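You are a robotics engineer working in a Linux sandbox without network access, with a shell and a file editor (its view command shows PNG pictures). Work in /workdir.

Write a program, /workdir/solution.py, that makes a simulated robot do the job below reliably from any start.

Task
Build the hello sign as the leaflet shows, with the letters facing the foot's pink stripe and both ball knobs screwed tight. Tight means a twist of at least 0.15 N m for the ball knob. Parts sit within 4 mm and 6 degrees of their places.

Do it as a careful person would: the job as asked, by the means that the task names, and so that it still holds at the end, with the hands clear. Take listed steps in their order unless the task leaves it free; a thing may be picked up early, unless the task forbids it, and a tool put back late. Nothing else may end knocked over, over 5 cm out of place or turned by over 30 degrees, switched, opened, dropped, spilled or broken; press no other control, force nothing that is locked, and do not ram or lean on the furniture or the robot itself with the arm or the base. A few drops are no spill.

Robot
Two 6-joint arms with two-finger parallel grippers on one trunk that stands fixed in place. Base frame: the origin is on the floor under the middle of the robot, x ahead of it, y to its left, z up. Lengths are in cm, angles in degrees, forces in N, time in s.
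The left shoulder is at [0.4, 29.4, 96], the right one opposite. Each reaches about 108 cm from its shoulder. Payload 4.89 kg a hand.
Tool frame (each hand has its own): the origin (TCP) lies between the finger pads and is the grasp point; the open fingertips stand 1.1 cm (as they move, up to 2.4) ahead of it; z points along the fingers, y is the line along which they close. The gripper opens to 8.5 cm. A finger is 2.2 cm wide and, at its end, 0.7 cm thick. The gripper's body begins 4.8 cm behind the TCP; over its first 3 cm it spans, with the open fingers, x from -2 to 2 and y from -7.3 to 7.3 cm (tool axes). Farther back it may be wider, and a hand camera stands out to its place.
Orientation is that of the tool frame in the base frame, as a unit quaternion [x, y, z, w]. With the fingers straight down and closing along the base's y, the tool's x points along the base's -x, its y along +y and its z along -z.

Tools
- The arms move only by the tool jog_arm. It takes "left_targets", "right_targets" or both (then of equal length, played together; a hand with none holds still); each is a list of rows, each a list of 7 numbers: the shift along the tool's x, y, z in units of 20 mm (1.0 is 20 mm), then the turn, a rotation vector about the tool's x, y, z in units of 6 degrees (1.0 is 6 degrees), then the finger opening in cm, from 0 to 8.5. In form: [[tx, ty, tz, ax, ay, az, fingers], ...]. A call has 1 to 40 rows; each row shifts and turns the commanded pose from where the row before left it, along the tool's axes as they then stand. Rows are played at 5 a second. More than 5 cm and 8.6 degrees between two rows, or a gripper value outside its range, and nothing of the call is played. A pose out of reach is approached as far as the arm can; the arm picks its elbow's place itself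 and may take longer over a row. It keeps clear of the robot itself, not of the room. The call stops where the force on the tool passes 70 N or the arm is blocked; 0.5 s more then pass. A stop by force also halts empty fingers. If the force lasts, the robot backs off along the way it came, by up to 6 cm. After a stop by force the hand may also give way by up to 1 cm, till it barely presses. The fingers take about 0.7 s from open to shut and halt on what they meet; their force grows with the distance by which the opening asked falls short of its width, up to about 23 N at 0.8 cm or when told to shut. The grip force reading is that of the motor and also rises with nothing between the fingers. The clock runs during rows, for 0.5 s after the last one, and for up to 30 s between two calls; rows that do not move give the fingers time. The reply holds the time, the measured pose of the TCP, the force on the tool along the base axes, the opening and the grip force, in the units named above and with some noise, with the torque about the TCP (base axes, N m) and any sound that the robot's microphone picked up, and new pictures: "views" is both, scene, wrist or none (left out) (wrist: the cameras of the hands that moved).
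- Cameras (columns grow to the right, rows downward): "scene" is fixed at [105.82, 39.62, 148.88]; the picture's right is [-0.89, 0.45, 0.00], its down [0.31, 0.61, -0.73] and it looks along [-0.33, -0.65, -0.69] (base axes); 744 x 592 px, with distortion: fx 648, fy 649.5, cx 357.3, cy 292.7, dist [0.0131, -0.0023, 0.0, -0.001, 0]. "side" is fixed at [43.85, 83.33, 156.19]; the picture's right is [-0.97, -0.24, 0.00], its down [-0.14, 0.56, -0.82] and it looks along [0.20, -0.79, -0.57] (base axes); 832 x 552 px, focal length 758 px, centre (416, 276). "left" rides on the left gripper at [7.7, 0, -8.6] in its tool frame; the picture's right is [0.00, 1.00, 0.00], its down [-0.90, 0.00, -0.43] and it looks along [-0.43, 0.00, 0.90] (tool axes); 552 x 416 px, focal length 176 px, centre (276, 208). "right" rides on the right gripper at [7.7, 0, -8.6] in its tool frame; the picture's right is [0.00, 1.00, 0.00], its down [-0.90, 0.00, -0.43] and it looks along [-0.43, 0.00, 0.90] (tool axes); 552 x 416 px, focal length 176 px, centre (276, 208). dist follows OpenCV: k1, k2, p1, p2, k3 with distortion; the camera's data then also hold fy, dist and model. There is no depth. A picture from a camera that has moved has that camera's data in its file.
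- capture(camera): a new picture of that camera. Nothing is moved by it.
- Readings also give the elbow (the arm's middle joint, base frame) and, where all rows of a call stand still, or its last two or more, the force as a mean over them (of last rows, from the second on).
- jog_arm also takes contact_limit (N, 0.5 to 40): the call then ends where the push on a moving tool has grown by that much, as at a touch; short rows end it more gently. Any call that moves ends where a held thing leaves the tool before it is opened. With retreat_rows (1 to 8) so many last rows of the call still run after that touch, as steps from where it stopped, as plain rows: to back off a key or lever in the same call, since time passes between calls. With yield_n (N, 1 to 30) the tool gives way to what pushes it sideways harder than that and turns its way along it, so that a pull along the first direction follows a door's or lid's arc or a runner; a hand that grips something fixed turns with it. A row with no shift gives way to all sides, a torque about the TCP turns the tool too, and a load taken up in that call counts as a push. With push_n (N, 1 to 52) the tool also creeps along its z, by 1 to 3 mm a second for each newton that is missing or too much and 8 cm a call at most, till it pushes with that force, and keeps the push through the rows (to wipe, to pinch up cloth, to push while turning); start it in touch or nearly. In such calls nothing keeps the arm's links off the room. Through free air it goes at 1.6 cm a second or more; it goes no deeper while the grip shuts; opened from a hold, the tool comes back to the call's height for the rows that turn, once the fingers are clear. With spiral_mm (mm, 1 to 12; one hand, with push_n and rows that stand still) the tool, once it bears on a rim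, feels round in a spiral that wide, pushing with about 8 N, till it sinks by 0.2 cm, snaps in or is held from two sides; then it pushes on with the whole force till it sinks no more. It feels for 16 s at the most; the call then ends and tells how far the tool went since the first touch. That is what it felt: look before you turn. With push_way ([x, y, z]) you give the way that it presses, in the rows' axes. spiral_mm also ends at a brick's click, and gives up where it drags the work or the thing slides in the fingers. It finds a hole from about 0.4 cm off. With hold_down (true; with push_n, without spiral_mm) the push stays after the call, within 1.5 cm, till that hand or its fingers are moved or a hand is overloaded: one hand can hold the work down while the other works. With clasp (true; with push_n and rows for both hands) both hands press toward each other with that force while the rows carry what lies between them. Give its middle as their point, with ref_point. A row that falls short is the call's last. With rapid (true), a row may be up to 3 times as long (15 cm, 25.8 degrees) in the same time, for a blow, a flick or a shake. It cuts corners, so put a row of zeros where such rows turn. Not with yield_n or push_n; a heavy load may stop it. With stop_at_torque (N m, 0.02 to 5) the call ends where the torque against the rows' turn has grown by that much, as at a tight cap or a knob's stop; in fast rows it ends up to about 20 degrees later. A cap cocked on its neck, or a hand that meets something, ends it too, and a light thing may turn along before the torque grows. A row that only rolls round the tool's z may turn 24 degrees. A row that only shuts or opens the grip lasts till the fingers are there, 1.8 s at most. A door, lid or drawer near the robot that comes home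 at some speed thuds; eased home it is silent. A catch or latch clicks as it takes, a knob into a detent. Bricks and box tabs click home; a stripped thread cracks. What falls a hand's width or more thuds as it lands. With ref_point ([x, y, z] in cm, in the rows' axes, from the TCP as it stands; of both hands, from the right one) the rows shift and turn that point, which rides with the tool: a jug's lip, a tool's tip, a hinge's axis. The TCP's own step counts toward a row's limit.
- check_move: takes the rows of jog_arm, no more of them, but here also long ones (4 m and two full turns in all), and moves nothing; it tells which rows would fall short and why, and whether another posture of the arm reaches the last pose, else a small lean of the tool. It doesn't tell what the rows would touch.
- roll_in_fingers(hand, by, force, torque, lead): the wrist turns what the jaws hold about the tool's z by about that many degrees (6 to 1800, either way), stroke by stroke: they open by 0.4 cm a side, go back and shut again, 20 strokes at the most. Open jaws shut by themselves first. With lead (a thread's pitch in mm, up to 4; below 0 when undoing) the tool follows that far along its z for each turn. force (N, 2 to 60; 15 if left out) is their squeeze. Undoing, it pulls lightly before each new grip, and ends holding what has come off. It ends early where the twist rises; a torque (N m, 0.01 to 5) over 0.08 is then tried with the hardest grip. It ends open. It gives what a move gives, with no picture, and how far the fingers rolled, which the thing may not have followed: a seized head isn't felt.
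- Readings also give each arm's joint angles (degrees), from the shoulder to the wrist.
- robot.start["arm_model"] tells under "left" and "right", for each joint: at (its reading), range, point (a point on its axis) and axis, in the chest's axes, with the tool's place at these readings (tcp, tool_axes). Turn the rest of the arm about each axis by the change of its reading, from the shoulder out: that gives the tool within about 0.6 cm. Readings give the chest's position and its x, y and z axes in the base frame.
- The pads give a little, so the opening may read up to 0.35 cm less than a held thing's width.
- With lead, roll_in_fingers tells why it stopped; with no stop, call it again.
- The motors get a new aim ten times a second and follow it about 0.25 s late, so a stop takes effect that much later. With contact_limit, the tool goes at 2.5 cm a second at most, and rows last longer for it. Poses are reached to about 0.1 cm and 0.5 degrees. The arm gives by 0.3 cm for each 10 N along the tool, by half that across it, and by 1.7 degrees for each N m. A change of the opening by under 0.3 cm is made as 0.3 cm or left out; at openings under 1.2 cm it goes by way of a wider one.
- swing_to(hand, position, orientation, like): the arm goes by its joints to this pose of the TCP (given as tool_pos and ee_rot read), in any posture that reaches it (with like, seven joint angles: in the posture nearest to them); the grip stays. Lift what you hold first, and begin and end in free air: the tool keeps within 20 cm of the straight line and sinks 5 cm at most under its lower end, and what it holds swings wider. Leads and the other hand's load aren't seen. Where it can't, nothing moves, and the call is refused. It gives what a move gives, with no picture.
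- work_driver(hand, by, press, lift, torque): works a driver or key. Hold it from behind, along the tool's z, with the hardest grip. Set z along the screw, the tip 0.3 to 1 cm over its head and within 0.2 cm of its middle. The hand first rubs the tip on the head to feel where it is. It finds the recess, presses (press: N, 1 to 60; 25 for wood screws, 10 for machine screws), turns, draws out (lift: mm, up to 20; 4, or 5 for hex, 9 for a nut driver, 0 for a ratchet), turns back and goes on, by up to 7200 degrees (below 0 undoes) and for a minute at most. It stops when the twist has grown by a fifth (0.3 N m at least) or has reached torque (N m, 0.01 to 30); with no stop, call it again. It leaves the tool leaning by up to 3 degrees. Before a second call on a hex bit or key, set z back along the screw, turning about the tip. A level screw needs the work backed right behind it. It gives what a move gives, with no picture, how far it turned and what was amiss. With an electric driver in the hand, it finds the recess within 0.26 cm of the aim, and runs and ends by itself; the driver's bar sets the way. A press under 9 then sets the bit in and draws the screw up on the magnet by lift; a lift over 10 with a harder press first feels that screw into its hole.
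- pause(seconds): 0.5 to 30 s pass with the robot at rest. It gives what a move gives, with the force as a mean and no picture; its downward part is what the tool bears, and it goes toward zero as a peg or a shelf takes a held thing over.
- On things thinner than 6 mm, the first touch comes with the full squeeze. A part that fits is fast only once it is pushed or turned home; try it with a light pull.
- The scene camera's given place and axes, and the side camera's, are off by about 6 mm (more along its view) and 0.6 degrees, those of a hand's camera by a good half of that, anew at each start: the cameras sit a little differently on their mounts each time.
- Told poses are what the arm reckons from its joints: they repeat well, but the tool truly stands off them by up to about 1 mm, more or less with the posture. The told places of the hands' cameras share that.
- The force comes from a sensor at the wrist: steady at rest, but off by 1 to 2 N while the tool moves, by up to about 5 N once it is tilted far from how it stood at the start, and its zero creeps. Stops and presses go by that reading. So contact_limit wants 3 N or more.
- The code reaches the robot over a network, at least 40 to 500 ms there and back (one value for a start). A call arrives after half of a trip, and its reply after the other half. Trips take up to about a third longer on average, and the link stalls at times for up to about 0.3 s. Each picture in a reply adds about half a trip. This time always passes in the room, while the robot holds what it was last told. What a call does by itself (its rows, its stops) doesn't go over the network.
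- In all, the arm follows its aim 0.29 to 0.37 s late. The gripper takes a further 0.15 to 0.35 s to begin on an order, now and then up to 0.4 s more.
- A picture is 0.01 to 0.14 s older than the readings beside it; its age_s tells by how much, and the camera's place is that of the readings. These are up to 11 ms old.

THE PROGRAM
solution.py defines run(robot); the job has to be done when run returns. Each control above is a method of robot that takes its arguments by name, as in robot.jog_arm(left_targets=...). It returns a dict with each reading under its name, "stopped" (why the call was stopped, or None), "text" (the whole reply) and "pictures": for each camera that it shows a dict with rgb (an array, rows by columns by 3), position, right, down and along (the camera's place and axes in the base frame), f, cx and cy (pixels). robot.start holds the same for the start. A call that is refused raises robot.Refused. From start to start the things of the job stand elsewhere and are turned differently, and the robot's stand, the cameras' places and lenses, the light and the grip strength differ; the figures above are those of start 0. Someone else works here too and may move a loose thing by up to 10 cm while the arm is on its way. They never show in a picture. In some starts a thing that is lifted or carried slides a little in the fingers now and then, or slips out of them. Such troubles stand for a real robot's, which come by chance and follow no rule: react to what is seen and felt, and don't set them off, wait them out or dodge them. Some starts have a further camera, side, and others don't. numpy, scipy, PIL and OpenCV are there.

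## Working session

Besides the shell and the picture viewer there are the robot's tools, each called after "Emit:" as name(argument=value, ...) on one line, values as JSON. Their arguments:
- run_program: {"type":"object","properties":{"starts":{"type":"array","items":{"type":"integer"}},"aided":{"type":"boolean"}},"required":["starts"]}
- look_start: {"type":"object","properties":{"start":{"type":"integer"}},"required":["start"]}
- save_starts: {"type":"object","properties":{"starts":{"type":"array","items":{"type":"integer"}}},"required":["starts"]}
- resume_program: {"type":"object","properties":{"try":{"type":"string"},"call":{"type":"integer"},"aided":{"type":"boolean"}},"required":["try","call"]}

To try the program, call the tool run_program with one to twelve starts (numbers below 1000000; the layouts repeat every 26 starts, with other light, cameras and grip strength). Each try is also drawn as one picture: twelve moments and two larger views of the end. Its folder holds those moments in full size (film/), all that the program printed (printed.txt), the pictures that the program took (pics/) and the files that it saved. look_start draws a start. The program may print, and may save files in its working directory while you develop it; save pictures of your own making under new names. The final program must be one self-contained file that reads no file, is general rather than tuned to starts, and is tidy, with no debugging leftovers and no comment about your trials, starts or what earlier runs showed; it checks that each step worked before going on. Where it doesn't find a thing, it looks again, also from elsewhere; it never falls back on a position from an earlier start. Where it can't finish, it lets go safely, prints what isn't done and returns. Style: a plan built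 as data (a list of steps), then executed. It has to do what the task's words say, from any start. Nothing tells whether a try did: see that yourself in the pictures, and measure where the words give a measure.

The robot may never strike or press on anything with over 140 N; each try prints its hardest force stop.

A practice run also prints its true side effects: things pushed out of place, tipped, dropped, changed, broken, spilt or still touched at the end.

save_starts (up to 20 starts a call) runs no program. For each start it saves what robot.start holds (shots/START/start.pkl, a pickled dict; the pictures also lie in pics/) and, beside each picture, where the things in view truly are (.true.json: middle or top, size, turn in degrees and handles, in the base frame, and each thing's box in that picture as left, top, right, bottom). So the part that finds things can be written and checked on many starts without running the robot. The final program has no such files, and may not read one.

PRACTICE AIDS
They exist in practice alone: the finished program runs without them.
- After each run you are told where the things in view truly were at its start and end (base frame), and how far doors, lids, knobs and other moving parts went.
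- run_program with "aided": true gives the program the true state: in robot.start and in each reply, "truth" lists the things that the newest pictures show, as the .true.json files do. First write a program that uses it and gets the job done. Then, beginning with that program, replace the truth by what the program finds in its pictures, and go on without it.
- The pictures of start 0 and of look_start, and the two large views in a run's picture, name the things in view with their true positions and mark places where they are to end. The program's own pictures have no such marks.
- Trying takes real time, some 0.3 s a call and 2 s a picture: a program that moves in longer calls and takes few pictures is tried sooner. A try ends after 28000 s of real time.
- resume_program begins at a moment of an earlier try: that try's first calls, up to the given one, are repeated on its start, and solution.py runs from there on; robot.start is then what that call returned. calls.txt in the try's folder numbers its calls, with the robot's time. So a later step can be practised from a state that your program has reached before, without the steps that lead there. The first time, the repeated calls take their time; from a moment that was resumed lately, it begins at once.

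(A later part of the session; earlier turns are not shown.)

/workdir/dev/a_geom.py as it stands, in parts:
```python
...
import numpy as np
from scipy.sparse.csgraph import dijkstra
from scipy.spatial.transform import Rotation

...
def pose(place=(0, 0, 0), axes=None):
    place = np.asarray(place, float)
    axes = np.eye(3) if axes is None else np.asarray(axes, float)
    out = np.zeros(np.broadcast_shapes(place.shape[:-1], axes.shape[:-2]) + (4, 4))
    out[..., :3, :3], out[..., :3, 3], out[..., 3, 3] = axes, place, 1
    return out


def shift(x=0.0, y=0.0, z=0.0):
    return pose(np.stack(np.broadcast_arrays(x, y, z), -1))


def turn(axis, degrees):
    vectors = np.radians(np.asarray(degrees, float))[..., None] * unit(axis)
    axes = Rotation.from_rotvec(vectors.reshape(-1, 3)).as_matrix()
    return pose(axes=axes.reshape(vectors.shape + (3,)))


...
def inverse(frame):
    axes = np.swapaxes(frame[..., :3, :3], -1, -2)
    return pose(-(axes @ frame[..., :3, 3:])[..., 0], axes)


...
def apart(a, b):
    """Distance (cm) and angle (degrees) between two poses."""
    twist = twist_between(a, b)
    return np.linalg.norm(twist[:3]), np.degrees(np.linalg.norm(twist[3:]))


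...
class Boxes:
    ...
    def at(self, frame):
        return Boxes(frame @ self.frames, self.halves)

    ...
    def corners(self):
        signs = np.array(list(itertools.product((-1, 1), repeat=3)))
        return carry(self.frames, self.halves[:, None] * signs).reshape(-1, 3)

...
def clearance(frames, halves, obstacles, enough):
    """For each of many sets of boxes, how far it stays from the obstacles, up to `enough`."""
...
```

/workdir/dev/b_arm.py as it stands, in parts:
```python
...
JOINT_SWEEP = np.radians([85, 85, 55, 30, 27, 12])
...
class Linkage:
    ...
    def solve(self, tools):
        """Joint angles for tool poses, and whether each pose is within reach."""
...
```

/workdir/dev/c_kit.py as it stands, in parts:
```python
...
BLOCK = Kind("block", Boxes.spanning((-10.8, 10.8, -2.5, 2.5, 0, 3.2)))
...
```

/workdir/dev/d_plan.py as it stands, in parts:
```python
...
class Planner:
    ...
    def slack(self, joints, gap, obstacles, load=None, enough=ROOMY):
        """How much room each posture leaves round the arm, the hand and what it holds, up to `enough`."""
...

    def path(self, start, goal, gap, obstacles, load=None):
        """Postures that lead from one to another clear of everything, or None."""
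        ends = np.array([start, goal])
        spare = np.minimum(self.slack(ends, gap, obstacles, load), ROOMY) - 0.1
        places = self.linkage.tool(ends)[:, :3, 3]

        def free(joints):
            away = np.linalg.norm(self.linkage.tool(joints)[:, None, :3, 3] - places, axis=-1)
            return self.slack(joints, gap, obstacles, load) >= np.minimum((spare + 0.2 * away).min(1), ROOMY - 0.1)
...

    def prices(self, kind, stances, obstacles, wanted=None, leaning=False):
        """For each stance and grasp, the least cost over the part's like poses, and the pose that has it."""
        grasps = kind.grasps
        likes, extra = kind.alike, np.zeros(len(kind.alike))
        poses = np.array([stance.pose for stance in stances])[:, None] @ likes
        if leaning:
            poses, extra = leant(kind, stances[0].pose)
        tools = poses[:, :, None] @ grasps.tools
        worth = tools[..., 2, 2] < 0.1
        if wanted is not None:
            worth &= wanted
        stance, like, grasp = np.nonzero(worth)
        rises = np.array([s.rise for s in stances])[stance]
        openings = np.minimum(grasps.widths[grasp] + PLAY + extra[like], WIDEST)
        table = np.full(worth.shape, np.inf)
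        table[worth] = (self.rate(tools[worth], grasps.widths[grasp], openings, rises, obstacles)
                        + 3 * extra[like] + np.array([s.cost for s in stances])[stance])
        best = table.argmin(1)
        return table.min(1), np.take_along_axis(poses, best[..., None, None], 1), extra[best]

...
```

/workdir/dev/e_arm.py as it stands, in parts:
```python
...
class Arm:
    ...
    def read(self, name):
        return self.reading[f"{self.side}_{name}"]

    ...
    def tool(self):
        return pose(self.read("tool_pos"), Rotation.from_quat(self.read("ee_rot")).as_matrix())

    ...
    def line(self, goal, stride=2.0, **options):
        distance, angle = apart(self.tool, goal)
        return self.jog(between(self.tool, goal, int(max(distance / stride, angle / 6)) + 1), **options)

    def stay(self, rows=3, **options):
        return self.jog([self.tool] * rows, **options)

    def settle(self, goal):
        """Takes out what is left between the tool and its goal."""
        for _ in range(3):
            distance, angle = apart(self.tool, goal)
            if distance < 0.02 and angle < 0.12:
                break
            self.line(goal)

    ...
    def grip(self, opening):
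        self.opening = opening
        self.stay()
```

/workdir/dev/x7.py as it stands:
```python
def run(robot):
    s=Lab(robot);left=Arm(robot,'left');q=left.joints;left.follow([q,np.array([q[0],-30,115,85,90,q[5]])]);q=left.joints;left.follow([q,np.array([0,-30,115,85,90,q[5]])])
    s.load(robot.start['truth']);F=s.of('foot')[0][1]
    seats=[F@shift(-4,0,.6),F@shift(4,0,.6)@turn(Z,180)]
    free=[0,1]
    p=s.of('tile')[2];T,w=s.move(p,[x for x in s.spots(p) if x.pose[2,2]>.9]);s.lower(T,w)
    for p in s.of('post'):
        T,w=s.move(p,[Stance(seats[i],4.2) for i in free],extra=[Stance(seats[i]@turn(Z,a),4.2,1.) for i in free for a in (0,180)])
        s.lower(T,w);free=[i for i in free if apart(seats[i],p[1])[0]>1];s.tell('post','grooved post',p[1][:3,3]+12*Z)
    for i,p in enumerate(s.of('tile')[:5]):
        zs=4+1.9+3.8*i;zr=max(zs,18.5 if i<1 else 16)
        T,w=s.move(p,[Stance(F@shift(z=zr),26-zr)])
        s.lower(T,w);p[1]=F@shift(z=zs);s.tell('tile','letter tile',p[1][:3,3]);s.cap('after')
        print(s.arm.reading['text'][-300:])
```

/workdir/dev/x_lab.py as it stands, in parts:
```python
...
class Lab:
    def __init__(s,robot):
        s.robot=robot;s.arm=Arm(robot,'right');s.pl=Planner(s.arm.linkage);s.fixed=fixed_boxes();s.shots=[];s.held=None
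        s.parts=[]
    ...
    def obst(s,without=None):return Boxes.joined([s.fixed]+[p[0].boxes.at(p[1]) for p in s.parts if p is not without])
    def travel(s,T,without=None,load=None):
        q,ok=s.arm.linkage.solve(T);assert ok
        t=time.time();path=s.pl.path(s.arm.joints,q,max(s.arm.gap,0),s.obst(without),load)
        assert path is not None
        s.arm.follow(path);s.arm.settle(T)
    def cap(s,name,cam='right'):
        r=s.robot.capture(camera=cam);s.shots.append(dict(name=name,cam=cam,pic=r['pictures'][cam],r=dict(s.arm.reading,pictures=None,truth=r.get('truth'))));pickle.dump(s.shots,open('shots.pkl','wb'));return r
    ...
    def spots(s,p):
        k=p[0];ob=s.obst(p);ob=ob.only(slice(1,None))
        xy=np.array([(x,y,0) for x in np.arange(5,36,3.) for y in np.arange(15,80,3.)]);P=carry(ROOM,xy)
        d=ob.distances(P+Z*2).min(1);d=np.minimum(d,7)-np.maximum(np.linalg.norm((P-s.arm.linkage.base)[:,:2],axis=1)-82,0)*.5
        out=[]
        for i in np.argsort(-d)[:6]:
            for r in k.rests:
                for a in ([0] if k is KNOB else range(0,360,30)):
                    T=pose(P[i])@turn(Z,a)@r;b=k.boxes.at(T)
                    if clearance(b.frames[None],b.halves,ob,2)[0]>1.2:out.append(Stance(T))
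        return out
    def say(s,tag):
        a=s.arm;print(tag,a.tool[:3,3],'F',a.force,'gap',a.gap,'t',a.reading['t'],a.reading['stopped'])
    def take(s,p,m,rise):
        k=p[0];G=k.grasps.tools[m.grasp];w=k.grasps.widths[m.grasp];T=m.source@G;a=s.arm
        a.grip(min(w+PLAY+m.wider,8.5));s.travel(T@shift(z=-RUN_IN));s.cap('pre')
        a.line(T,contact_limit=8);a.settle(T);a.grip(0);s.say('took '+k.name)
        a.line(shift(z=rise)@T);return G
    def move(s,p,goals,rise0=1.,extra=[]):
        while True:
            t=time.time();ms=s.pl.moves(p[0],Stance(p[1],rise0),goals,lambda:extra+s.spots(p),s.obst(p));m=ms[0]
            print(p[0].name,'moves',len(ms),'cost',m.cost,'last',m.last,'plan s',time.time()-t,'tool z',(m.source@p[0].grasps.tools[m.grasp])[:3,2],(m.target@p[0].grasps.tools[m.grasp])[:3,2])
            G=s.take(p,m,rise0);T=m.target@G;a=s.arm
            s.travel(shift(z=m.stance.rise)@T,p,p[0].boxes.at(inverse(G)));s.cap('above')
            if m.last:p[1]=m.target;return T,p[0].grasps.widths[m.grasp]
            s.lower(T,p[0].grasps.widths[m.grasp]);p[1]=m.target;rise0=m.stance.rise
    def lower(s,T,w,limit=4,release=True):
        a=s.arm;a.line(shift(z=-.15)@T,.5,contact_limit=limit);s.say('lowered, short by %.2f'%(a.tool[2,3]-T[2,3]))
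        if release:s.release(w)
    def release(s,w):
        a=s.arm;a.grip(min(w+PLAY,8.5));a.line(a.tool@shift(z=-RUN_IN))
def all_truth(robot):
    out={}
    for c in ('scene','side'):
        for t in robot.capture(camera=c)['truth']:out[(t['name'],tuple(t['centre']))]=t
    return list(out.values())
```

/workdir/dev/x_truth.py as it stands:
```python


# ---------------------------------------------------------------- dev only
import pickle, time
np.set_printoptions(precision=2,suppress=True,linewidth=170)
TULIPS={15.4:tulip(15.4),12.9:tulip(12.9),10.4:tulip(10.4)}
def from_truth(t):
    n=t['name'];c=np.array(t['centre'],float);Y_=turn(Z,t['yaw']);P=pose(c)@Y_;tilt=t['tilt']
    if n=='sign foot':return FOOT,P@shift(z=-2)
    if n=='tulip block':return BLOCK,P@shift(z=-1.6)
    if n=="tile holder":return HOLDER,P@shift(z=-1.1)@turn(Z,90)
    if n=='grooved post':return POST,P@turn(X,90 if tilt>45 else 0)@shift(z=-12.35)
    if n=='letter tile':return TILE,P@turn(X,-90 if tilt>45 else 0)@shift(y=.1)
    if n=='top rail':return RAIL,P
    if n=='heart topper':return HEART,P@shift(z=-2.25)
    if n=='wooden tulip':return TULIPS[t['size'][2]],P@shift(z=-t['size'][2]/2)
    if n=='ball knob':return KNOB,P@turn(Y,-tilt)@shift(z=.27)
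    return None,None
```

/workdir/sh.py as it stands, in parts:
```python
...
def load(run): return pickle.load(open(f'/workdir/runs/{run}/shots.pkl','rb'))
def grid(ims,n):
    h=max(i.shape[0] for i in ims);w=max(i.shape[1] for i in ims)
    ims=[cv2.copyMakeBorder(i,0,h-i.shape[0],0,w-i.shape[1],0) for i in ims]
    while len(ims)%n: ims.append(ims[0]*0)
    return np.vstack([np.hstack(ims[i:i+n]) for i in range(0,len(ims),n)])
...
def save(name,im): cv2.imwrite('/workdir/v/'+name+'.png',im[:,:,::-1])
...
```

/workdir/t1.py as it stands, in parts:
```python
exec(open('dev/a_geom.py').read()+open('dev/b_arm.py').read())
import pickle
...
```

```bash
cd /workdir; python - <<'EOF'
s=open('dev/x_lab.py').read()
s=s.replace("np.arange(5,36,3.)","np.arange(11,36,3.)")
s=s.replace("""            G=s.take(p,m,rise0);T=m.target@G;a=s.arm
            s.travel(shift(z=m.stance.rise)@T,p,p[0].boxes.at(inverse(G)));s.cap('above')
""","""            G=s.take(p,m,rise0);T=m.target@G;a=s.arm
            try:
                s.travel(shift(z=m.stance.rise)@T,p,p[0].boxes.at(inverse(G)));s.cap('above')
            except Trouble as e:
                print('TROUBLE',e);a.stay(8);a.line(shift(z=6)@a.tool);others=[o for o in s.parts if o is not p]
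                c=[from_truth(t) for t in all_truth(s.robot)+s.cap('lost')['truth'] if t['name']==p[2]['name']]
                p[1]=max((P for k,P in c),key=lambda P:min(apart(P,o[1])[0] for o in others));print(p[1]);rise0=1.;continue
""")
s=s.replace("if clearance(b.frames[None],b.halves,ob,2)[0]>1.2:","if clearance(b.frames[None],b.halves,ob,2)[0]>1.2 and b.corners()[:,0].min()>65:")
open('dev/x_lab.py','w').write(s)
EOF
./mk.sh a_geom.py b_arm.py c_kit.py d_plan.py e_arm.py x_truth.py x_lab.py x7.py
```

```text
(no output)
```

Emit:
run_program(starts=[0], aided=true)

```text
start 0: the program crashed; ended at 167 s after 106 calls; force stops 0; side effects: sg post1 is still touched; picture: runs/014_start0/film.png
truly, at the start (base frame, cm): sign foot middle [81.0, -16.6, 76.0], turned 12.0 degrees; grooved post middle [94.7, -9.1, 75.2], turned 179.0 degrees; grooved post middle [95.5, -41.9, 75.2], turned 0.0 degrees; letter tile middle [64.5, -18.0, 75.9], turned 99.0 degrees; letter tile middle [67.3, -27.7, 75.9], turned 105.0 degrees; letter tile middle [91.1, -3.5, 75.9], turned 89.0 degrees; letter tile middle [80.2, -28.1, 75.9], turned -84.0 degrees; letter tile middle [74.1, 12.6, 75.9], turned 170.0 degrees; top rail middle [86.7, -31.2, 74.6], turned 79.0 degrees; heart topper middle [68.5, -52.1, 78.3], turned -82.0 degrees; wooden tulip middle [67.9, -46.5, 82.3], turned -82.0 degrees; wooden tulip middle [66.3, -35.6, 79.8], turned -82.0 degrees; wooden tulip middle [67.0, -41.1, 81.1], turned -82.0 degrees; ball knob middle [78.0, -48.2, 75.3], turned 141.0 degrees; ball knob middle [76.3, -39.8, 75.3], turned -51.0 degrees; tile holder middle [77.5, -4.0, 75.1], turned -90.0 degrees
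truly, at the end (base frame, cm): sign foot middle [81.0, -16.6, 76.0], turned 12.0 degrees; grooved post middle [85.0, -15.8, 87.0], turned -168.0 degrees; grooved post middle [89.3, -47.0, 76.2], turned 179.0 degrees; letter tile middle [64.5, -18.0, 75.9], turned 99.0 degrees; letter tile middle [67.3, -27.7, 75.9], turned 105.0 degrees; letter tile middle [71.3, 6.8, 75.9], turned -150.0 degrees; letter tile middle [80.2, -28.1, 75.9], turned -84.0 degrees; letter tile middle [74.1, 12.6, 75.9], turned 170.0 degrees; top rail middle [86.7, -31.2, 74.6], turned 79.0 degrees; heart topper middle [68.5, -52.1, 78.3], turned -82.0 degrees; wooden tulip middle [67.9, -46.5, 82.3], turned -82.0 degrees; wooden tulip middle [66.3, -35.6, 79.8], turned -82.0 degrees; wooden tulip middle [67.0, -41.1, 81.1], turned -82.0 degrees; ball knob middle [75.7, -49.8, 75.3], turned -151.0 degrees; ball knob middle [74.7, -42.3, 75.3], turned -122.0 degrees; tulip block middle [67.4, -44.0, 75.6], turned -82.0 degrees
.0 None
lowered, short by -0.02 [71.5   6.44 77.02] F [-1.2  0.3  1.6] gap 7.45 t 40.2 None
post moves 40 cost 12.141004359832449 last False plan s 0.09184956550598145 tool z [ 0.28 -0.   -0.96] [ 0.  0. -1.]
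took post [94.19 -7.39 77.44] F [-0.35 -0.01  2.91] gap 2.07 t 60.9 None
lowered, short by 0.87 [ 87.29 -45.6   77.53] F [-0.5 -0.1  0.4] gap 2.07 t 73.4 stopped in row 3 (right hand): the force on the tool changed by as much as was asked; the commanded pose now lies on the row's line, as far along as the tool got
post moves 16 cost 3.076392641152118 last True plan s 0.018237590789794922 tool z [-0.25 -0.43 -0.87] [-0.18  0.85 -0.5 ]
took post [ 87.78 -44.75  76.86] F [-0.67 -1.27  0.76] gap 2.01 t 96.3 None
lowered, short by 0.17 [ 85.33 -17.39  89.75] F [-1.5  1.7 -0.1] gap 2.01 t 111.1 stopped in row 9 (right hand): the force on the tool changed by as much as was asked; the commanded pose now lies on the row's line, as far along as the tool got
    post ([85.0, -15.8, 87.0], -168.0, 0, [74.6, 99.3])
post moves 2 cost 10.698291026740423 last False plan s 0.0760495662689209 tool z [ 0. -0. -1.] [ 0.  0. -1.]
took post [ 95.46 -43.55  76.71] F [ 0.   -0.5   0.71] gap 2.01 t 130.5 None
lowered, short by 0.39 [ 89.29 -45.32  77.05] F [ 0.5 -0.6  1.8] gap 2.01 t 146.0 stopped in row 3 (right hand): the force on the tool changed by as much as was asked; the commanded pose now lies on the row's line, as far along as the tool got
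post moves 3 cost 2.530791026740486 last True plan s 0.012912988662719727 tool z [-0.   -0.71 -0.71] [ 0.15 -0.69 -0.71]
took post [ 89.32 -43.71  76.76] F [ 0.11 -1.1   1.57] gap 2.01 t 165.6 None
Traceback (most recent call last):
  File "solution.py", line 729, in run
    T,w=s.move(p,[Stance(seats[i],4.2) for i in free],extra=[Stance(seats[i]@turn(Z,a),4.2,1.) for i in free for a in (0,180)])
        ~~~~~~^^^^^^^^^^^^^^^^^^^^^^^^^^^^^^^^^^^^^^^^^^^^^^^^^^^^^^^^^^^^^^^^^^^^^^^^^^^^^^^^^^^^^^^^^^^^^^^^^^^^^^^^^^^^^^^^^
  File "solution.py", line 705, in move
    s.travel(shift(z=m.stance.rise)@T,p,p[0].boxes.at(inverse(G)));s.cap('above')
    ~~~~~~~~^^^^^^^^^^^^^^^^^^^^^^^^^^^^^^^^^^^^^^^^^^^^^^^^^^^^^^
  File "solution.py", line 673, in travel
    assert path is not None
           ^^^^^^^^^^^^^^^^
AssertionError
```

View /workdir/runs/014_start0/film.png

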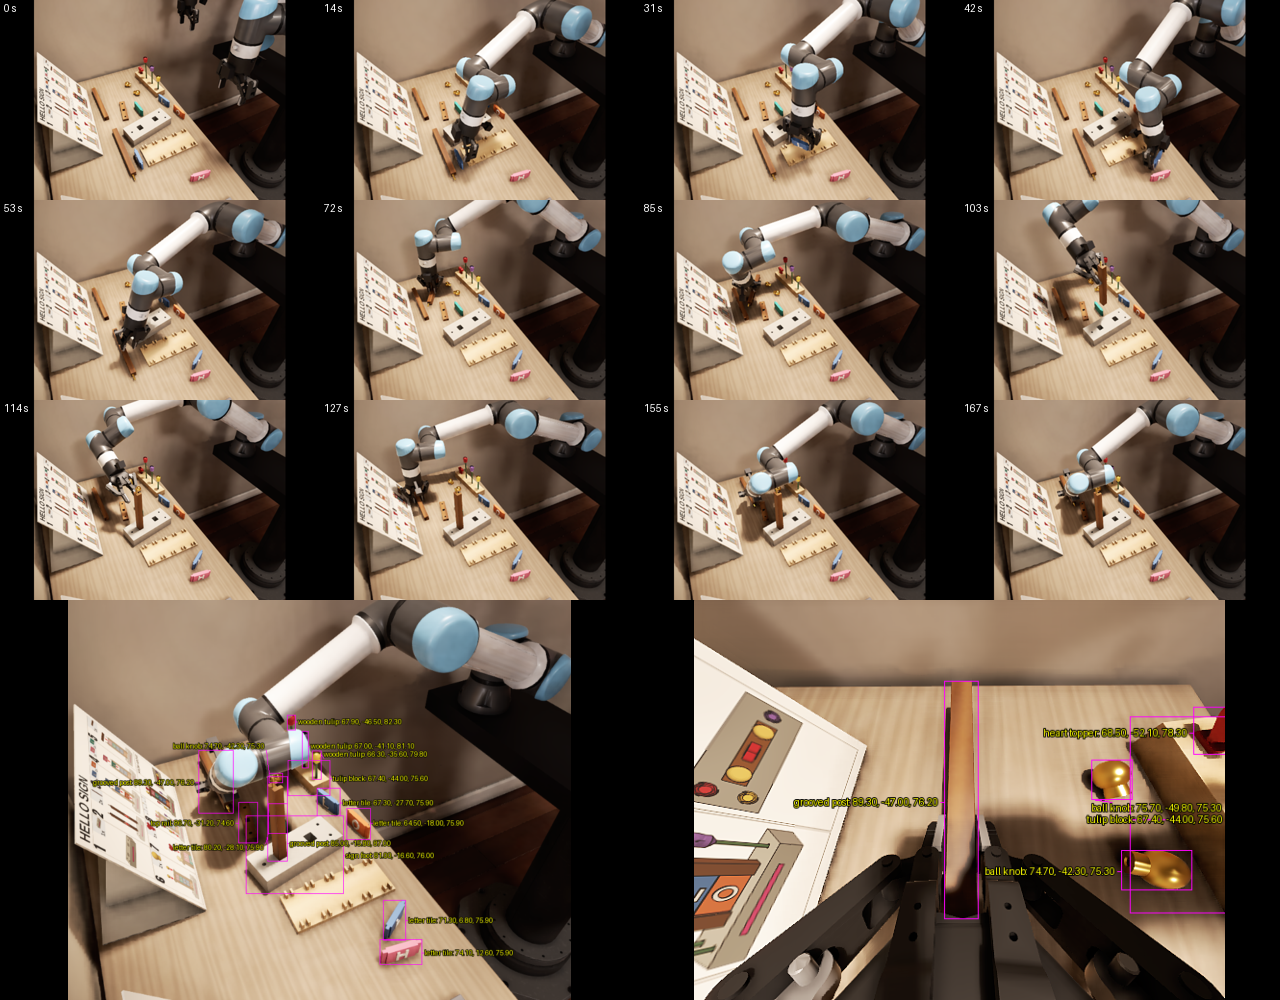

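```bash
cd /workdir; python - <<'EOF'
from sh import *
S=load('014_start0')
for s in S:
    print(s['name'],s['r']['t'],np.round(s['r']['right_tool_pos']),[(t['centre'],t['yaw']) for t in s['r']['truth'] if t['name']=='ball knob'])
save('a',grid([S[i]['pic']['rgb'] for i in (3,4,5,6)],2))
EOF
```

```text
pre 17.3 [90. -3. 81.] [([78.0, -48.2, 75.3], 141.0), ([76.3, -39.8, 75.3], -51.0)]
above 38.5 [71.  6. 78.] [([78.0, -48.2, 75.3], 141.0), ([76.3, -39.8, 75.3], -51.0)]
pre 53.1 [93. -7. 82.] [([78.0, -48.2, 75.3], 141.0), ([76.3, -39.8, 75.3], -51.0)]
above 71.9 [ 87. -46.  78.] [([78.0, -48.2, 75.3], 141.0), ([76.3, -39.8, 75.3], -51.0)]
pre 88.3 [ 89. -43.  81.] [([78.0, -48.2, 75.3], 141.0), ([76.3, -39.8, 75.3], -51.0)]
above 108.0 [ 85. -17.  94.] [([75.7, -49.8, 75.3], -151.0), ([74.7, -42.3, 75.3], -122.0)]
pre 122.5 [ 96. -43.  81.] [([75.7, -49.8, 75.3], -151.0), ([74.7, -42.3, 75.3], -122.0)]
above 144.3 [ 89. -45.  78.] [([75.7, -49.8, 75.3], -151.0), ([74.7, -42.3, 75.3], -122.0)]
pre 157.6 [ 89. -41.  80.] [([75.7, -49.8, 75.3], -151.0), ([74.7, -42.3, 75.3], -122.0)]
```

View /workdir/v/a.png

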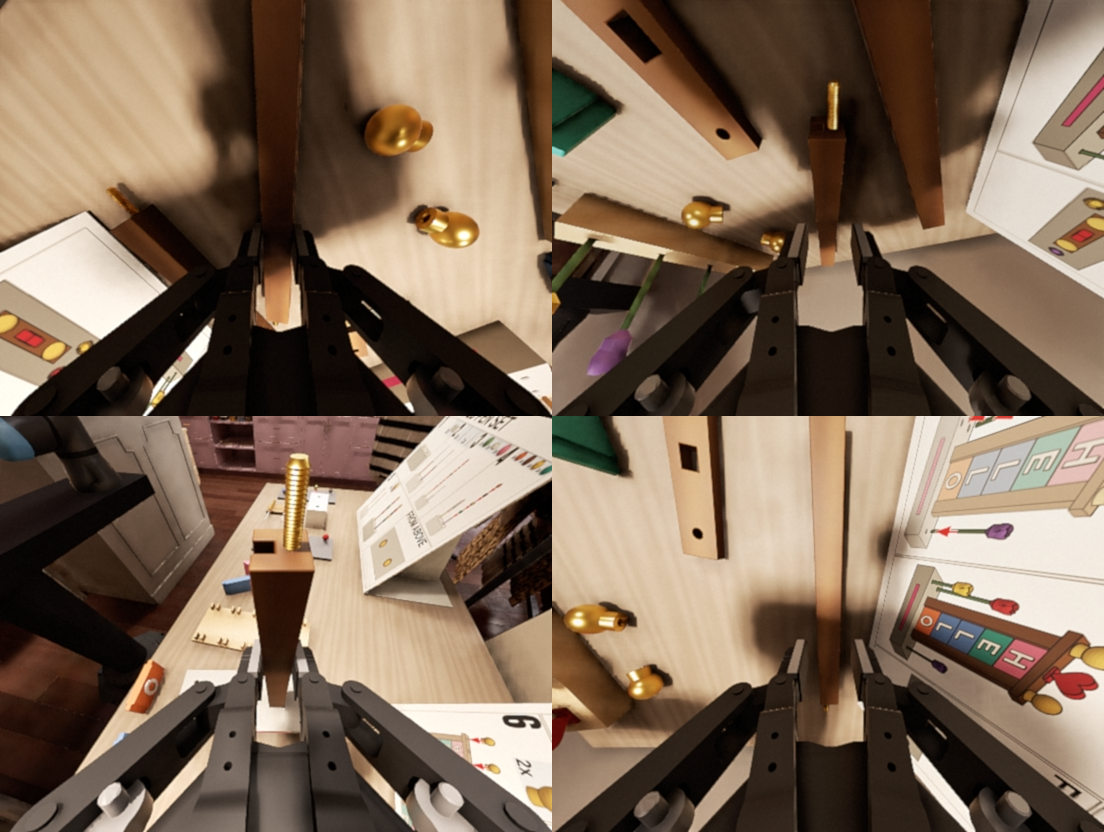

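```bash
cd /workdir; python - <<'EOF'
s=open('dev/d_plan.py').read()
a=s.index("    def path(self");b=s.index("    def prices(self")
new='''    def path(self, start, goal, gap, obstacles, load=None, allowed=None):
        """Postures that lead from one to another clear of everything, or None. `allowed` vets the tool's poses."""
        ends = np.array([start, goal])
        for roomy, growth, rounds in ((3.0, 0.12, 16), (1.6, 0.05, 30), (0.8, 0.01, 80)):
            spare = np.minimum(self.slack(ends, gap, obstacles, load, roomy), roomy) - 0.1

            def free(joints):
                away = np.linalg.norm((joints[:, None] - ends) * JOINT_SWEEP, axis=-1)
                needed = np.minimum((spare + growth * away).min(1), roomy - 0.1)
                fine = self.slack(joints, gap, obstacles, load, roomy) >= needed
                return fine if allowed is None else fine & allowed(self.linkage.tool(joints))

            way = self.connect(ends, free, rounds)
            if way is not None:
                return self.shortened(way, free)
        return None

    @staticmethod
    def advance(starts, goals, free, stride=1.0):
        """The share of each straight way that is free."""
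        counts = (np.linalg.norm((goals - starts) * JOINT_SWEEP, axis=-1) / stride).astype(int) + 1
        done, going = np.zeros(len(starts), int), np.arange(len(starts))
        while len(going):
            steps = np.minimum(done[going, None] + np.arange(1, max(64 // len(going), 6) + 1), counts[going, None])
            joints = starts[going, None] + (steps / counts[going, None])[..., None] * (goals - starts)[going, None]
            fine = np.logical_and.accumulate(free(joints.reshape(-1, 6)).reshape(steps.shape), 1)
            done[going] = np.maximum(done[going], (steps * fine).max(1))
            going = going[fine[:, -1] & (done[going] < counts[going])]
        return done / counts

    def connect(self, ends, free, rounds):
        """Grows a tree of free ways from each end till the two meet."""
        nodes, parents, sides = ends, np.array([-1, -1]), np.array([0, 1])

        def grow(side, targets):
            nonlocal nodes, parents, sides
            own = np.flatnonzero(sides == side)
            near = own[np.linalg.norm((nodes[own] - targets[:, None]) * JOINT_SWEEP, axis=-1).argmin(1)]
            share = self.advance(nodes[near], targets, free)
            kept = np.flatnonzero(share > 0)
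            reached = nodes[near] + share[:, None] * (targets - nodes[near])
            nodes, parents = np.vstack([nodes, reached[kept]]), np.r_[parents, near[kept]]
            sides = np.r_[sides, np.full(len(kept), side)]
            return len(nodes) - len(kept) + np.arange(len(kept)), kept, share[kept]

        def lineage(node):
            return [] if node < 0 else [nodes[node], *lineage(parents[node])]

        fresh = np.array([1])
        for number in range(rounds):
            side = number % 2
            if len(fresh):
                added, kept, share = grow(side, nodes[fresh])
                if (share == 1).any():
                    ways = [np.array(lineage(a)[:0:-1] + lineage(b))
                            for a, b in zip(added[share == 1], fresh[kept[share == 1]])]
                    way = min(ways, key=lambda w: np.linalg.norm(np.diff(w, axis=0) * JOINT_SWEEP, axis=-1).sum())
                    return way[::-1] if side else way
            fresh = grow(side, self.detours(nodes[sides == side], nodes[sides != side]))[0]
        return None

    def detours(self, near, far, count=20):
        """Random postures round and above some others, some of them part of the way to further ones."""
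        near, far = self.random.choice(near, count), self.random.choice(far, count)
        tools = self.linkage.tool(near + np.clip(self.random.uniform(-1, 0.7, (count, 1)), 0, 1) * (far - near))
        spread = self.random.uniform(3, 16, (count, 1))
        step = spread * (self.random.uniform(0, 1, (count, 1)) * Z + self.random.normal(0, 0.4, (count, 3))
                         - self.random.uniform(0, 0.5, (count, 1)) * tools[:, :3, 2])
        sway = Rotation.from_rotvec(spread / 70 * self.random.normal(0, 1, (count, 3))).as_matrix()
        joints, reached = self.linkage.solve(pose(step) @ tools @ pose(axes=sway))
        return np.vstack([joints[reached], far[:1]])

    def shortened(self, way, free):
        """Cuts the corners of a way where that is free."""
        for _ in range(2 if len(way) > 2 else 0):
            dense = np.vstack([np.linspace(a, b, 3, endpoint=False) for a, b in zip(way, way[1:])] + [way[-1:]])[::-1]
            kept = [0]
            while kept[-1] < len(dense) - 1:
                later = dense[kept[-1] + 1:]
                share = self.advance(np.broadcast_to(dense[kept[-1]], later.shape), later, free)
                kept.append(kept[-1] + 1 + np.flatnonzero(share == 1).max(initial=0))
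            way = dense[kept]
        return way

'''
s=s[:a]+new+s[b:]
open('dev/d_plan.py','w').write(s)
s=open('dev/a_geom.py').read()
s=s.replace("from scipy.sparse.csgraph import dijkstra\n","")
open('dev/a_geom.py','w').write(s)
s=open('dev/x_lab.py').read()
s=s.replace("        assert path is not None\n","        s.paths.append((s.arm.joints,q,s.arm.gap,vars(s.obst(without)),load and vars(load),path,time.time()-t));pickle.dump(s.paths,open('paths.pkl','wb'))\n        assert path is not None\n").replace("s.held=None","s.paths=[]")
s=s.replace("a.line(shift(z=rise)@T);return G","a.line(shift(z=rise)@T);return G")
open('dev/x_lab.py','w').write(s)
s=open('dev/x7.py').read()
s=s.replace("s.load(robot.start['truth'])","s.load(all_truth(robot));s.parts.append([BLOCK,pose([67.4,-44,74])@turn(Z,-82),None])")
open('dev/x7.py','w').write(s)
EOF
./mk.sh a_geom.py b_arm.py c_kit.py d_plan.py e_arm.py x_truth.py x_lab.py x7.py
```

```text
(no output)
```

Emit:
run_program(starts=[0], aided=true)

```text
start 0: the program ran to its end; ended at 582 s after 375 calls; force stops 1, the hardest at 72 N; side effects: sg holder was pushed out of place; picture: runs/015_start0/film.png
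truly, at the start (base frame, cm): sign foot middle [81.0, -16.6, 76.0], turned 12.0 degrees; grooved post middle [94.7, -9.1, 75.2], turned 179.0 degrees; grooved post middle [95.5, -41.9, 75.2], turned 0.0 degrees; letter tile middle [64.5, -18.0, 75.9], turned 99.0 degrees; letter tile middle [67.3, -27.7, 75.9], turned 105.0 degrees; letter tile middle [91.1, -3.5, 75.9], turned 89.0 degrees; letter tile middle [80.2, -28.1, 75.9], turned -84.0 degrees; letter tile middle [74.1, 12.6, 75.9], turned 170.0 degrees; top rail middle [86.7, -31.2, 74.6], turned 79.0 degrees; heart topper middle [68.5, -52.1, 78.3], turned -82.0 degrees; wooden tulip middle [67.9, -46.5, 82.3], turned -82.0 degrees; wooden tulip middle [66.3, -35.6, 79.8], turned -82.0 degrees; wooden tulip middle [67.0, -41.1, 81.1], turned -82.0 degrees; ball knob middle [78.0, -48.2, 75.3], turned 141.0 degrees; ball knob middle [76.3, -39.8, 75.3], turned -51.0 degrees; tile holder middle [77.5, -4.0, 75.1], turned -90.0 degrees
truly, at the end (base frame, cm): sign foot middle [81.0, -16.6, 76.0], turned 12.0 degrees; grooved post middle [92.4, 0.8, 76.1], turned -177.0 degrees; grooved post middle [77.1, -17.4, 87.0], turned 12.0 degrees; letter tile middle [81.4, -17.0, 79.9], turned 5.0 degrees; letter tile middle [79.4, -10.8, 74.7], turned 14.0 degrees; letter tile middle [75.8, -2.4, 76.6], turned -80.0 degrees; letter tile middle [71.4, -8.0, 74.7], turned -17.0 degrees; letter tile middle [82.0, -7.0, 75.3], turned 85.0 degrees; top rail middle [86.7, -31.2, 74.6], turned 79.0 degrees; heart topper middle [68.5, -52.1, 78.3], turned -82.0 degrees; wooden tulip middle [67.9, -46.5, 82.3], turned -82.0 degrees; wooden tulip middle [66.3, -35.6, 79.8], turned -82.0 degrees; wooden tulip middle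 [67.0, -41.1, 81.1], turned -82.0 degrees; ball knob middle [78.0, -48.2, 75.3], turned 141.0 degrees; ball knob middle [76.3, -39.8, 75.3], turned -51.0 degrees; tile holder middle [82.1, 1.3, 75.1], turned -87.0 degrees
(right hand): the held thing left the tool; the commanded pose is now the measured one)
[[ 0.87  0.5   0.   75.95]
 [-0.5   0.87  0.   -6.21]
 [ 0.    0.    1.   82.4 ]
 [ 0.    0.    0.    1.  ]]
tile moves 1 cost 0.6773236374949605 last True plan s 0.008112192153930664 tool z [ 0.  0. -1.] [ 0.  0. -1.]
took tile [75.9  -6.26 84.42] F [-0.43 -0.17  0.23] gap 0.0 t 437.1 None
lowered, short by -0.12 [ 81.   -16.74  91.91] F [-0.4  0.2  0.6] gap 0.0 t 452.4 None
    tile ([81.0, -16.6, 83.7], 13.0, 0, [81.8, 85.6])
nger_gap: 2.58
right_grasp_force: 0.1
right_joint angles: [9.0, 43.9, 0.0, 54.9, 98.3, 90.3, -3.3]
right_elbow: [34.99, -36.7, 126.61]
right joints allow a turn about the tool's z of: [170.0, -170.0]
chest position: [-0.01, 0.02, 95.98]
chest axes: [[1.0, 0.0, 0.0], [0.0, 1.0, 0.0], [0.0, 0.0, 1.0]]
tile moves 40 cost 6.093750000000022 last False plan s 0.09470319747924805 tool z [ 0.  0. -1.] [ 0.  0. -1.]
took tile [ 80.15 -28.18  77.92] F [-0.87 -0.01  0.33] gap 1.39 t 475.9 None
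lowered, short by 2.02 [74.51 -5.29 79.95] F [-0.6  0.   1.6] gap 1.39 t 492.6 stopped in row 3 (right hand): the force on the tool changed by as much as was asked; the commanded pose now lies on the row's line, as far along as the tool got
tile moves 1 cost 0.09375000000002222 last True plan s 0.0077972412109375 tool z [ 0.  0. -1.] [ 0.  0. -1.]
took tile [74.25 -5.34 77.67] F [-0.9  -1.2   3.36] gap 0.0 t 519.2 None
lowered, short by -0.27 [ 81.03 -16.72  93.06] F [-0.4  0.5  0.3] gap 0.0 t 535.6 None
    tile ([81.0, -16.6, 83.7], 13.0, 0, [81.8, 85.6])
right_joint angles: [8.9, 43.3, 0.0, 54.3, 97.6, 90.1, -2.9]
right_elbow: [34.71, -36.78, 126.89]
right joints allow a turn about the tool's z of: [170.0, -170.0]
chest position: [-0.01, 0.01, 96.01]
chest axes: [[1.0, 0.0, 0.0], [0.0, 1.0, 0.0], [0.0, 0.0, 1.0]]
stops so far: 1, the hardest at 72 N
tile moves 1 cost 2.409684095979312e-16 last True plan s 0.008263349533081055 tool z [ 0.  0. -1.] [ 0.  0. -1.]
took tile [74.17 12.62 77.9 ] F [ 0.2  -0.38  0.4 ] gap 1.39 t 561.3 None
lowered, short by -0.11 [ 81.13 -16.67  97.02] F [0.1 0.6 0.4] gap 1.39 t 577.9 None
    tile ([81.4, -17.0, 79.9], 5.0, 0, [78.0, 81.8])

right_joint angles: [8.9, 42.9, 0.0, 49.2, 92.2, 90.0, -3.2]
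right_elbow: [34.49, -36.81, 127.2]
right joints allow a turn about the tool's z of: [170.0, -170.0]
chest position: [-0.01, 0.01, 96.01]
chest axes: [[1.0, 0.0, 0.0], [0.0, 1.0, 0.0], [0.0, 0.0, 1.0]]
stops so far: 1, the hardest at 72 N
```

```bash
cd /workdir; grep -v -E '^(right|chest|nger|\s*\[|$)' runs/015_start0/printed.txt | cut -c1-190 | head -50
```

```text
tile moves 6 cost 1.842411052482691 last True plan s 0.26134657859802246 tool z [ 0.26 -0.   -0.97] [-0.13  0.22 -0.97]
took tile [90.65 -3.45 77.  ] F [-0.07 -0.14  1.36] gap 7.45 t 25.5 None
lowered, short by 0.98 [71.5  -2.6  78.02] F [ 0.   0.5 -0.1] gap 7.45 t 37.5 stopped in row 2 (right hand): the force on the tool changed by as much as was asked; the commanded pose now lie
post moves 40 cost 11.972208070976828 last False plan s 0.08397507667541504 tool z [ 0.14  0.26 -0.96] [-0.22 -0.13 -0.97]
took post [94.44 -7.87 77.21] F [-0.29  0.38  0.41] gap 2.01 t 62.7 None
lowered, short by 0.78 [78.86 -6.02 77.64] F [ 0.3 -1.   1.8] gap 2.01 t 76.2 stopped in row 3 (right hand): the force on the tool changed by as much as was asked; the commanded pose now lie
post moves 15 cost 3.0763926411522124 last True plan s 0.019733905792236328 tool z [ 0.43  0.25 -0.87] [-0.18  0.85 -0.5 ]
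took post [78.07 -7.09 77.6 ] F [-5.29 -1.31 34.84] gap 2.35 t 97.1 None
TROUBLE the arm did not get through (None)
post moves 33 cost 1.338842975206612 last True plan s 0.022418975830078125 tool z [ 0.57  0.42 -0.71] [-0.15  0.69 -0.71]
took post [81.91 -3.55 90.64] F [0.28 0.76 0.48] gap 0.0 t 120.8 None
lowered, short by -0.19 [ 85.31 -17.27  89.94] F [-0.9  1.3 -0.3] gap 0.0 t 134.8 None
    post ([88.5, -2.4, 76.4], 91.0, 85, [74.0, 78.7])
post moves 18 cost 10.698291026740423 last False plan s 0.08443832397460938 tool z [ 0. -0. -1.] [ 0.  0. -1.]
took post [ 95.5  -43.53  76.71] F [ 0.34 -0.51  0.16] gap 2.01 t 154.1 None
lowered, short by 0.04 [ 89.21 -45.33  76.7 ] F [-0.1 -0.2  1.2] gap 2.01 t 168.4 stopped in row 3 (right hand): the force on the tool changed by as much as was asked; the commanded pose now
post moves 3 cost 2.530791026740486 last True plan s 0.012221813201904297 tool z [-0.   -0.71 -0.71] [ 0.15 -0.69 -0.71]
took post [ 89.34 -43.7   76.68] F [-0.07 -1.76  1.46] gap 2.01 t 187.9 None
lowered, short by 0.11 [ 76.82 -16.01  90.24] F [ 0.  -1.1  1.8] gap 2.01 t 207.8 stopped in row 9 (right hand): the force on the tool changed by as much as was asked; the commanded pose now
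    post ([77.1, -17.4, 87.0], 12.0, 0, [74.6, 99.3])
tile moves 1 cost 0.09375000000001206 last True plan s 0.0072231292724609375 tool z [ 0.  0. -1.] [ 0.  0. -1.]
took tile [ 64.56 -17.96  77.93] F [ 0.22 -0.14  0.92] gap 1.39 t 234.4 None
lowered, short by -0.16 [ 81.02 -16.66  94.37] F [ 0.1 -0.3  0.8] gap 1.39 t 252.3 None
    tile ([81.2, -16.9, 79.9], 6.0, 0, [78.0, 81.8])
finger_gap: 2.58
tile moves 1 cost 0.7882784437500048 last True plan s 0.00818943977355957 tool z [ 0.  0. -1.] [ 0.  0. -1.]
took tile [ 67.36 -27.75  77.87] F [-0.05 -0.6   0.48] gap 1.39 t 275.1 None
lowered, short by -0.12 [ 81.01 -16.69  91.91] F [-0.2 -0.3  0.7] gap 1.39 t 292.0 None
    tile ([81.0, -16.6, 83.7], 13.0, 0, [81.8, 85.6])
_finger_gap: 2.58
tile moves 40 cost 6.67732363749496 last False plan s 0.16338443756103516 tool z [ 0.  0. -1.] [ 0.  0. -1.]
took tile [71.29 -2.21 77.95] F [-0.21 -0.18  0.33] gap 1.39 t 313.4 None
lowered, short by 0.79 [71.39 -5.29 78.72] F [ 0.1 -0.4  1.2] gap 1.39 t 325.7 stopped in row 3 (right hand): the force on the tool changed by as much as was asked; the commanded pose now li
tile moves 1 cost 0.6773236374949605 last True plan s 0.008083581924438477 tool z [ 0.  0. -1.] [ 0.  0. -1.]
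took tile [71.66 -5.28 78.68] F [-2.85 -3.85 42.84] gap 1.39 t 350.1 None
TROUBLE the arm did not get through (stopped in row 6 (right hand): the held thing left the tool; the commanded pose is now the measured one)
tile moves 40 cost 8.466166612701572 last False plan s 0.18632936477661133 tool z [ 0.7   0.07 -0.71] [ 0.61 -0.35 -0.71]
took tile [68.19 -4.01 78.91] F [-1.84 -4.49 21.1 ] gap 4.59 t 377.2 None
TROUBLE the arm did not get through (stopped in row 6 (right hand): the held thing left the tool; the commanded pose is now the measured one)
tile moves 40 cost 8.466166612701572 last False plan s 0.09877157211303711 tool z [ 0.68  0.21 -0.71] [ 0.61 -0.35 -0.71]
took tile [70.52 -2.66 77.8 ] F [-0.23 -0.17  9.09] gap 6.66 t 401.0 None
TROUBLE the arm did not get through (stopped in row 17 (right hand): the held thing left the tool; the commanded pose is now the measured one)
tile moves 1 cost 0.6773236374949605 last True plan s 0.008112192153930664 tool z [ 0.  0. -1.] [ 0.  0. -1.]
took tile [75.9  -6.26 84.42] F [-0.43 -0.17  0.23] gap 0.0 t 437.1 None
lowered, short by -0.12 [ 81.   -16.74  91.91] F [-0.4  0.2  0.6] gap 0.0 t 452.4 None
    tile ([81.0, -16.6, 83.7], 13.0, 0, [81.8, 85.6])
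tile moves 40 cost 6.093750000000022 last False plan s 0.09470319747924805 tool z [ 0.  0. -1.] [ 0.  0. -1.]
took tile [ 80.15 -28.18  77.92] F [-0.87 -0.01  0.33] gap 1.39 t 475.9 None
lowered, short by 2.02 [74.51 -5.29 79.95] F [-0.6  0.   1.6] gap 1.39 t 492.6 stopped in row 3 (right hand): the force on the tool changed by as much as was asked; the commanded pose now li
tile moves 1 cost 0.09375000000002222 last True plan s 0.0077972412109375 tool z [ 0.  0. -1.] [ 0.  0. -1.]
```

View /workdir/runs/015_start0/film.png

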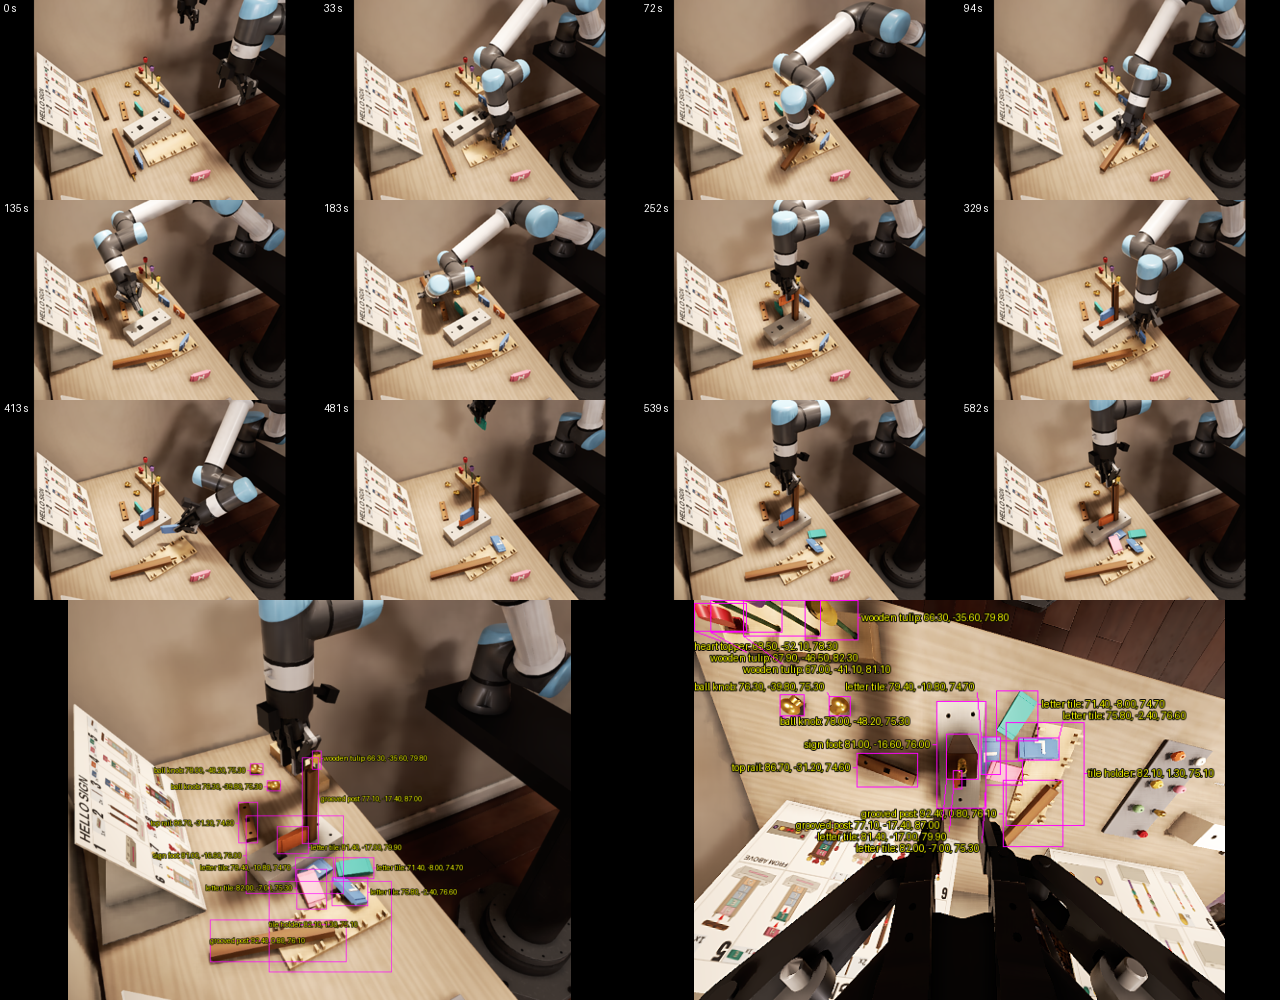

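```bash
cd /workdir; python - <<'EOF'
s=open('dev/x7.py').read()
s=s.replace("s.load(all_truth(robot))","s.load(robot.start['truth'])").replace("        print(s.arm.reading['text'][-300:])\n","")
open('dev/x7.py','w').write(s)
s=open('dev/x_lab.py').read()
s=s.replace("a.line(T,contact_limit=8);a.settle(T);a.grip(0);s.say('took '+k.name)","assert not a.line(T,contact_limit=8);a.settle(T);a.grip(0);s.say('took '+k.name);assert abs(a.gap-w)<.25")
s=s.replace("        if release:s.release(w)","        assert a.tool[2,3]-T[2,3]<1\n        if release:s.release(w)")
s=s.replace("a.reading['stopped'])","(a.reading['stopped'] or '')[:20])")
s=s.replace("print('TROUBLE',e);","print('TROUBLE',e);assert 'left the tool' in str(e);")
open('dev/x_lab.py','w').write(s)
EOF
./mk.sh a_geom.py b_arm.py c_kit.py d_plan.py e_arm.py x_truth.py x_lab.py x7.py
```

```text
(no output)
```

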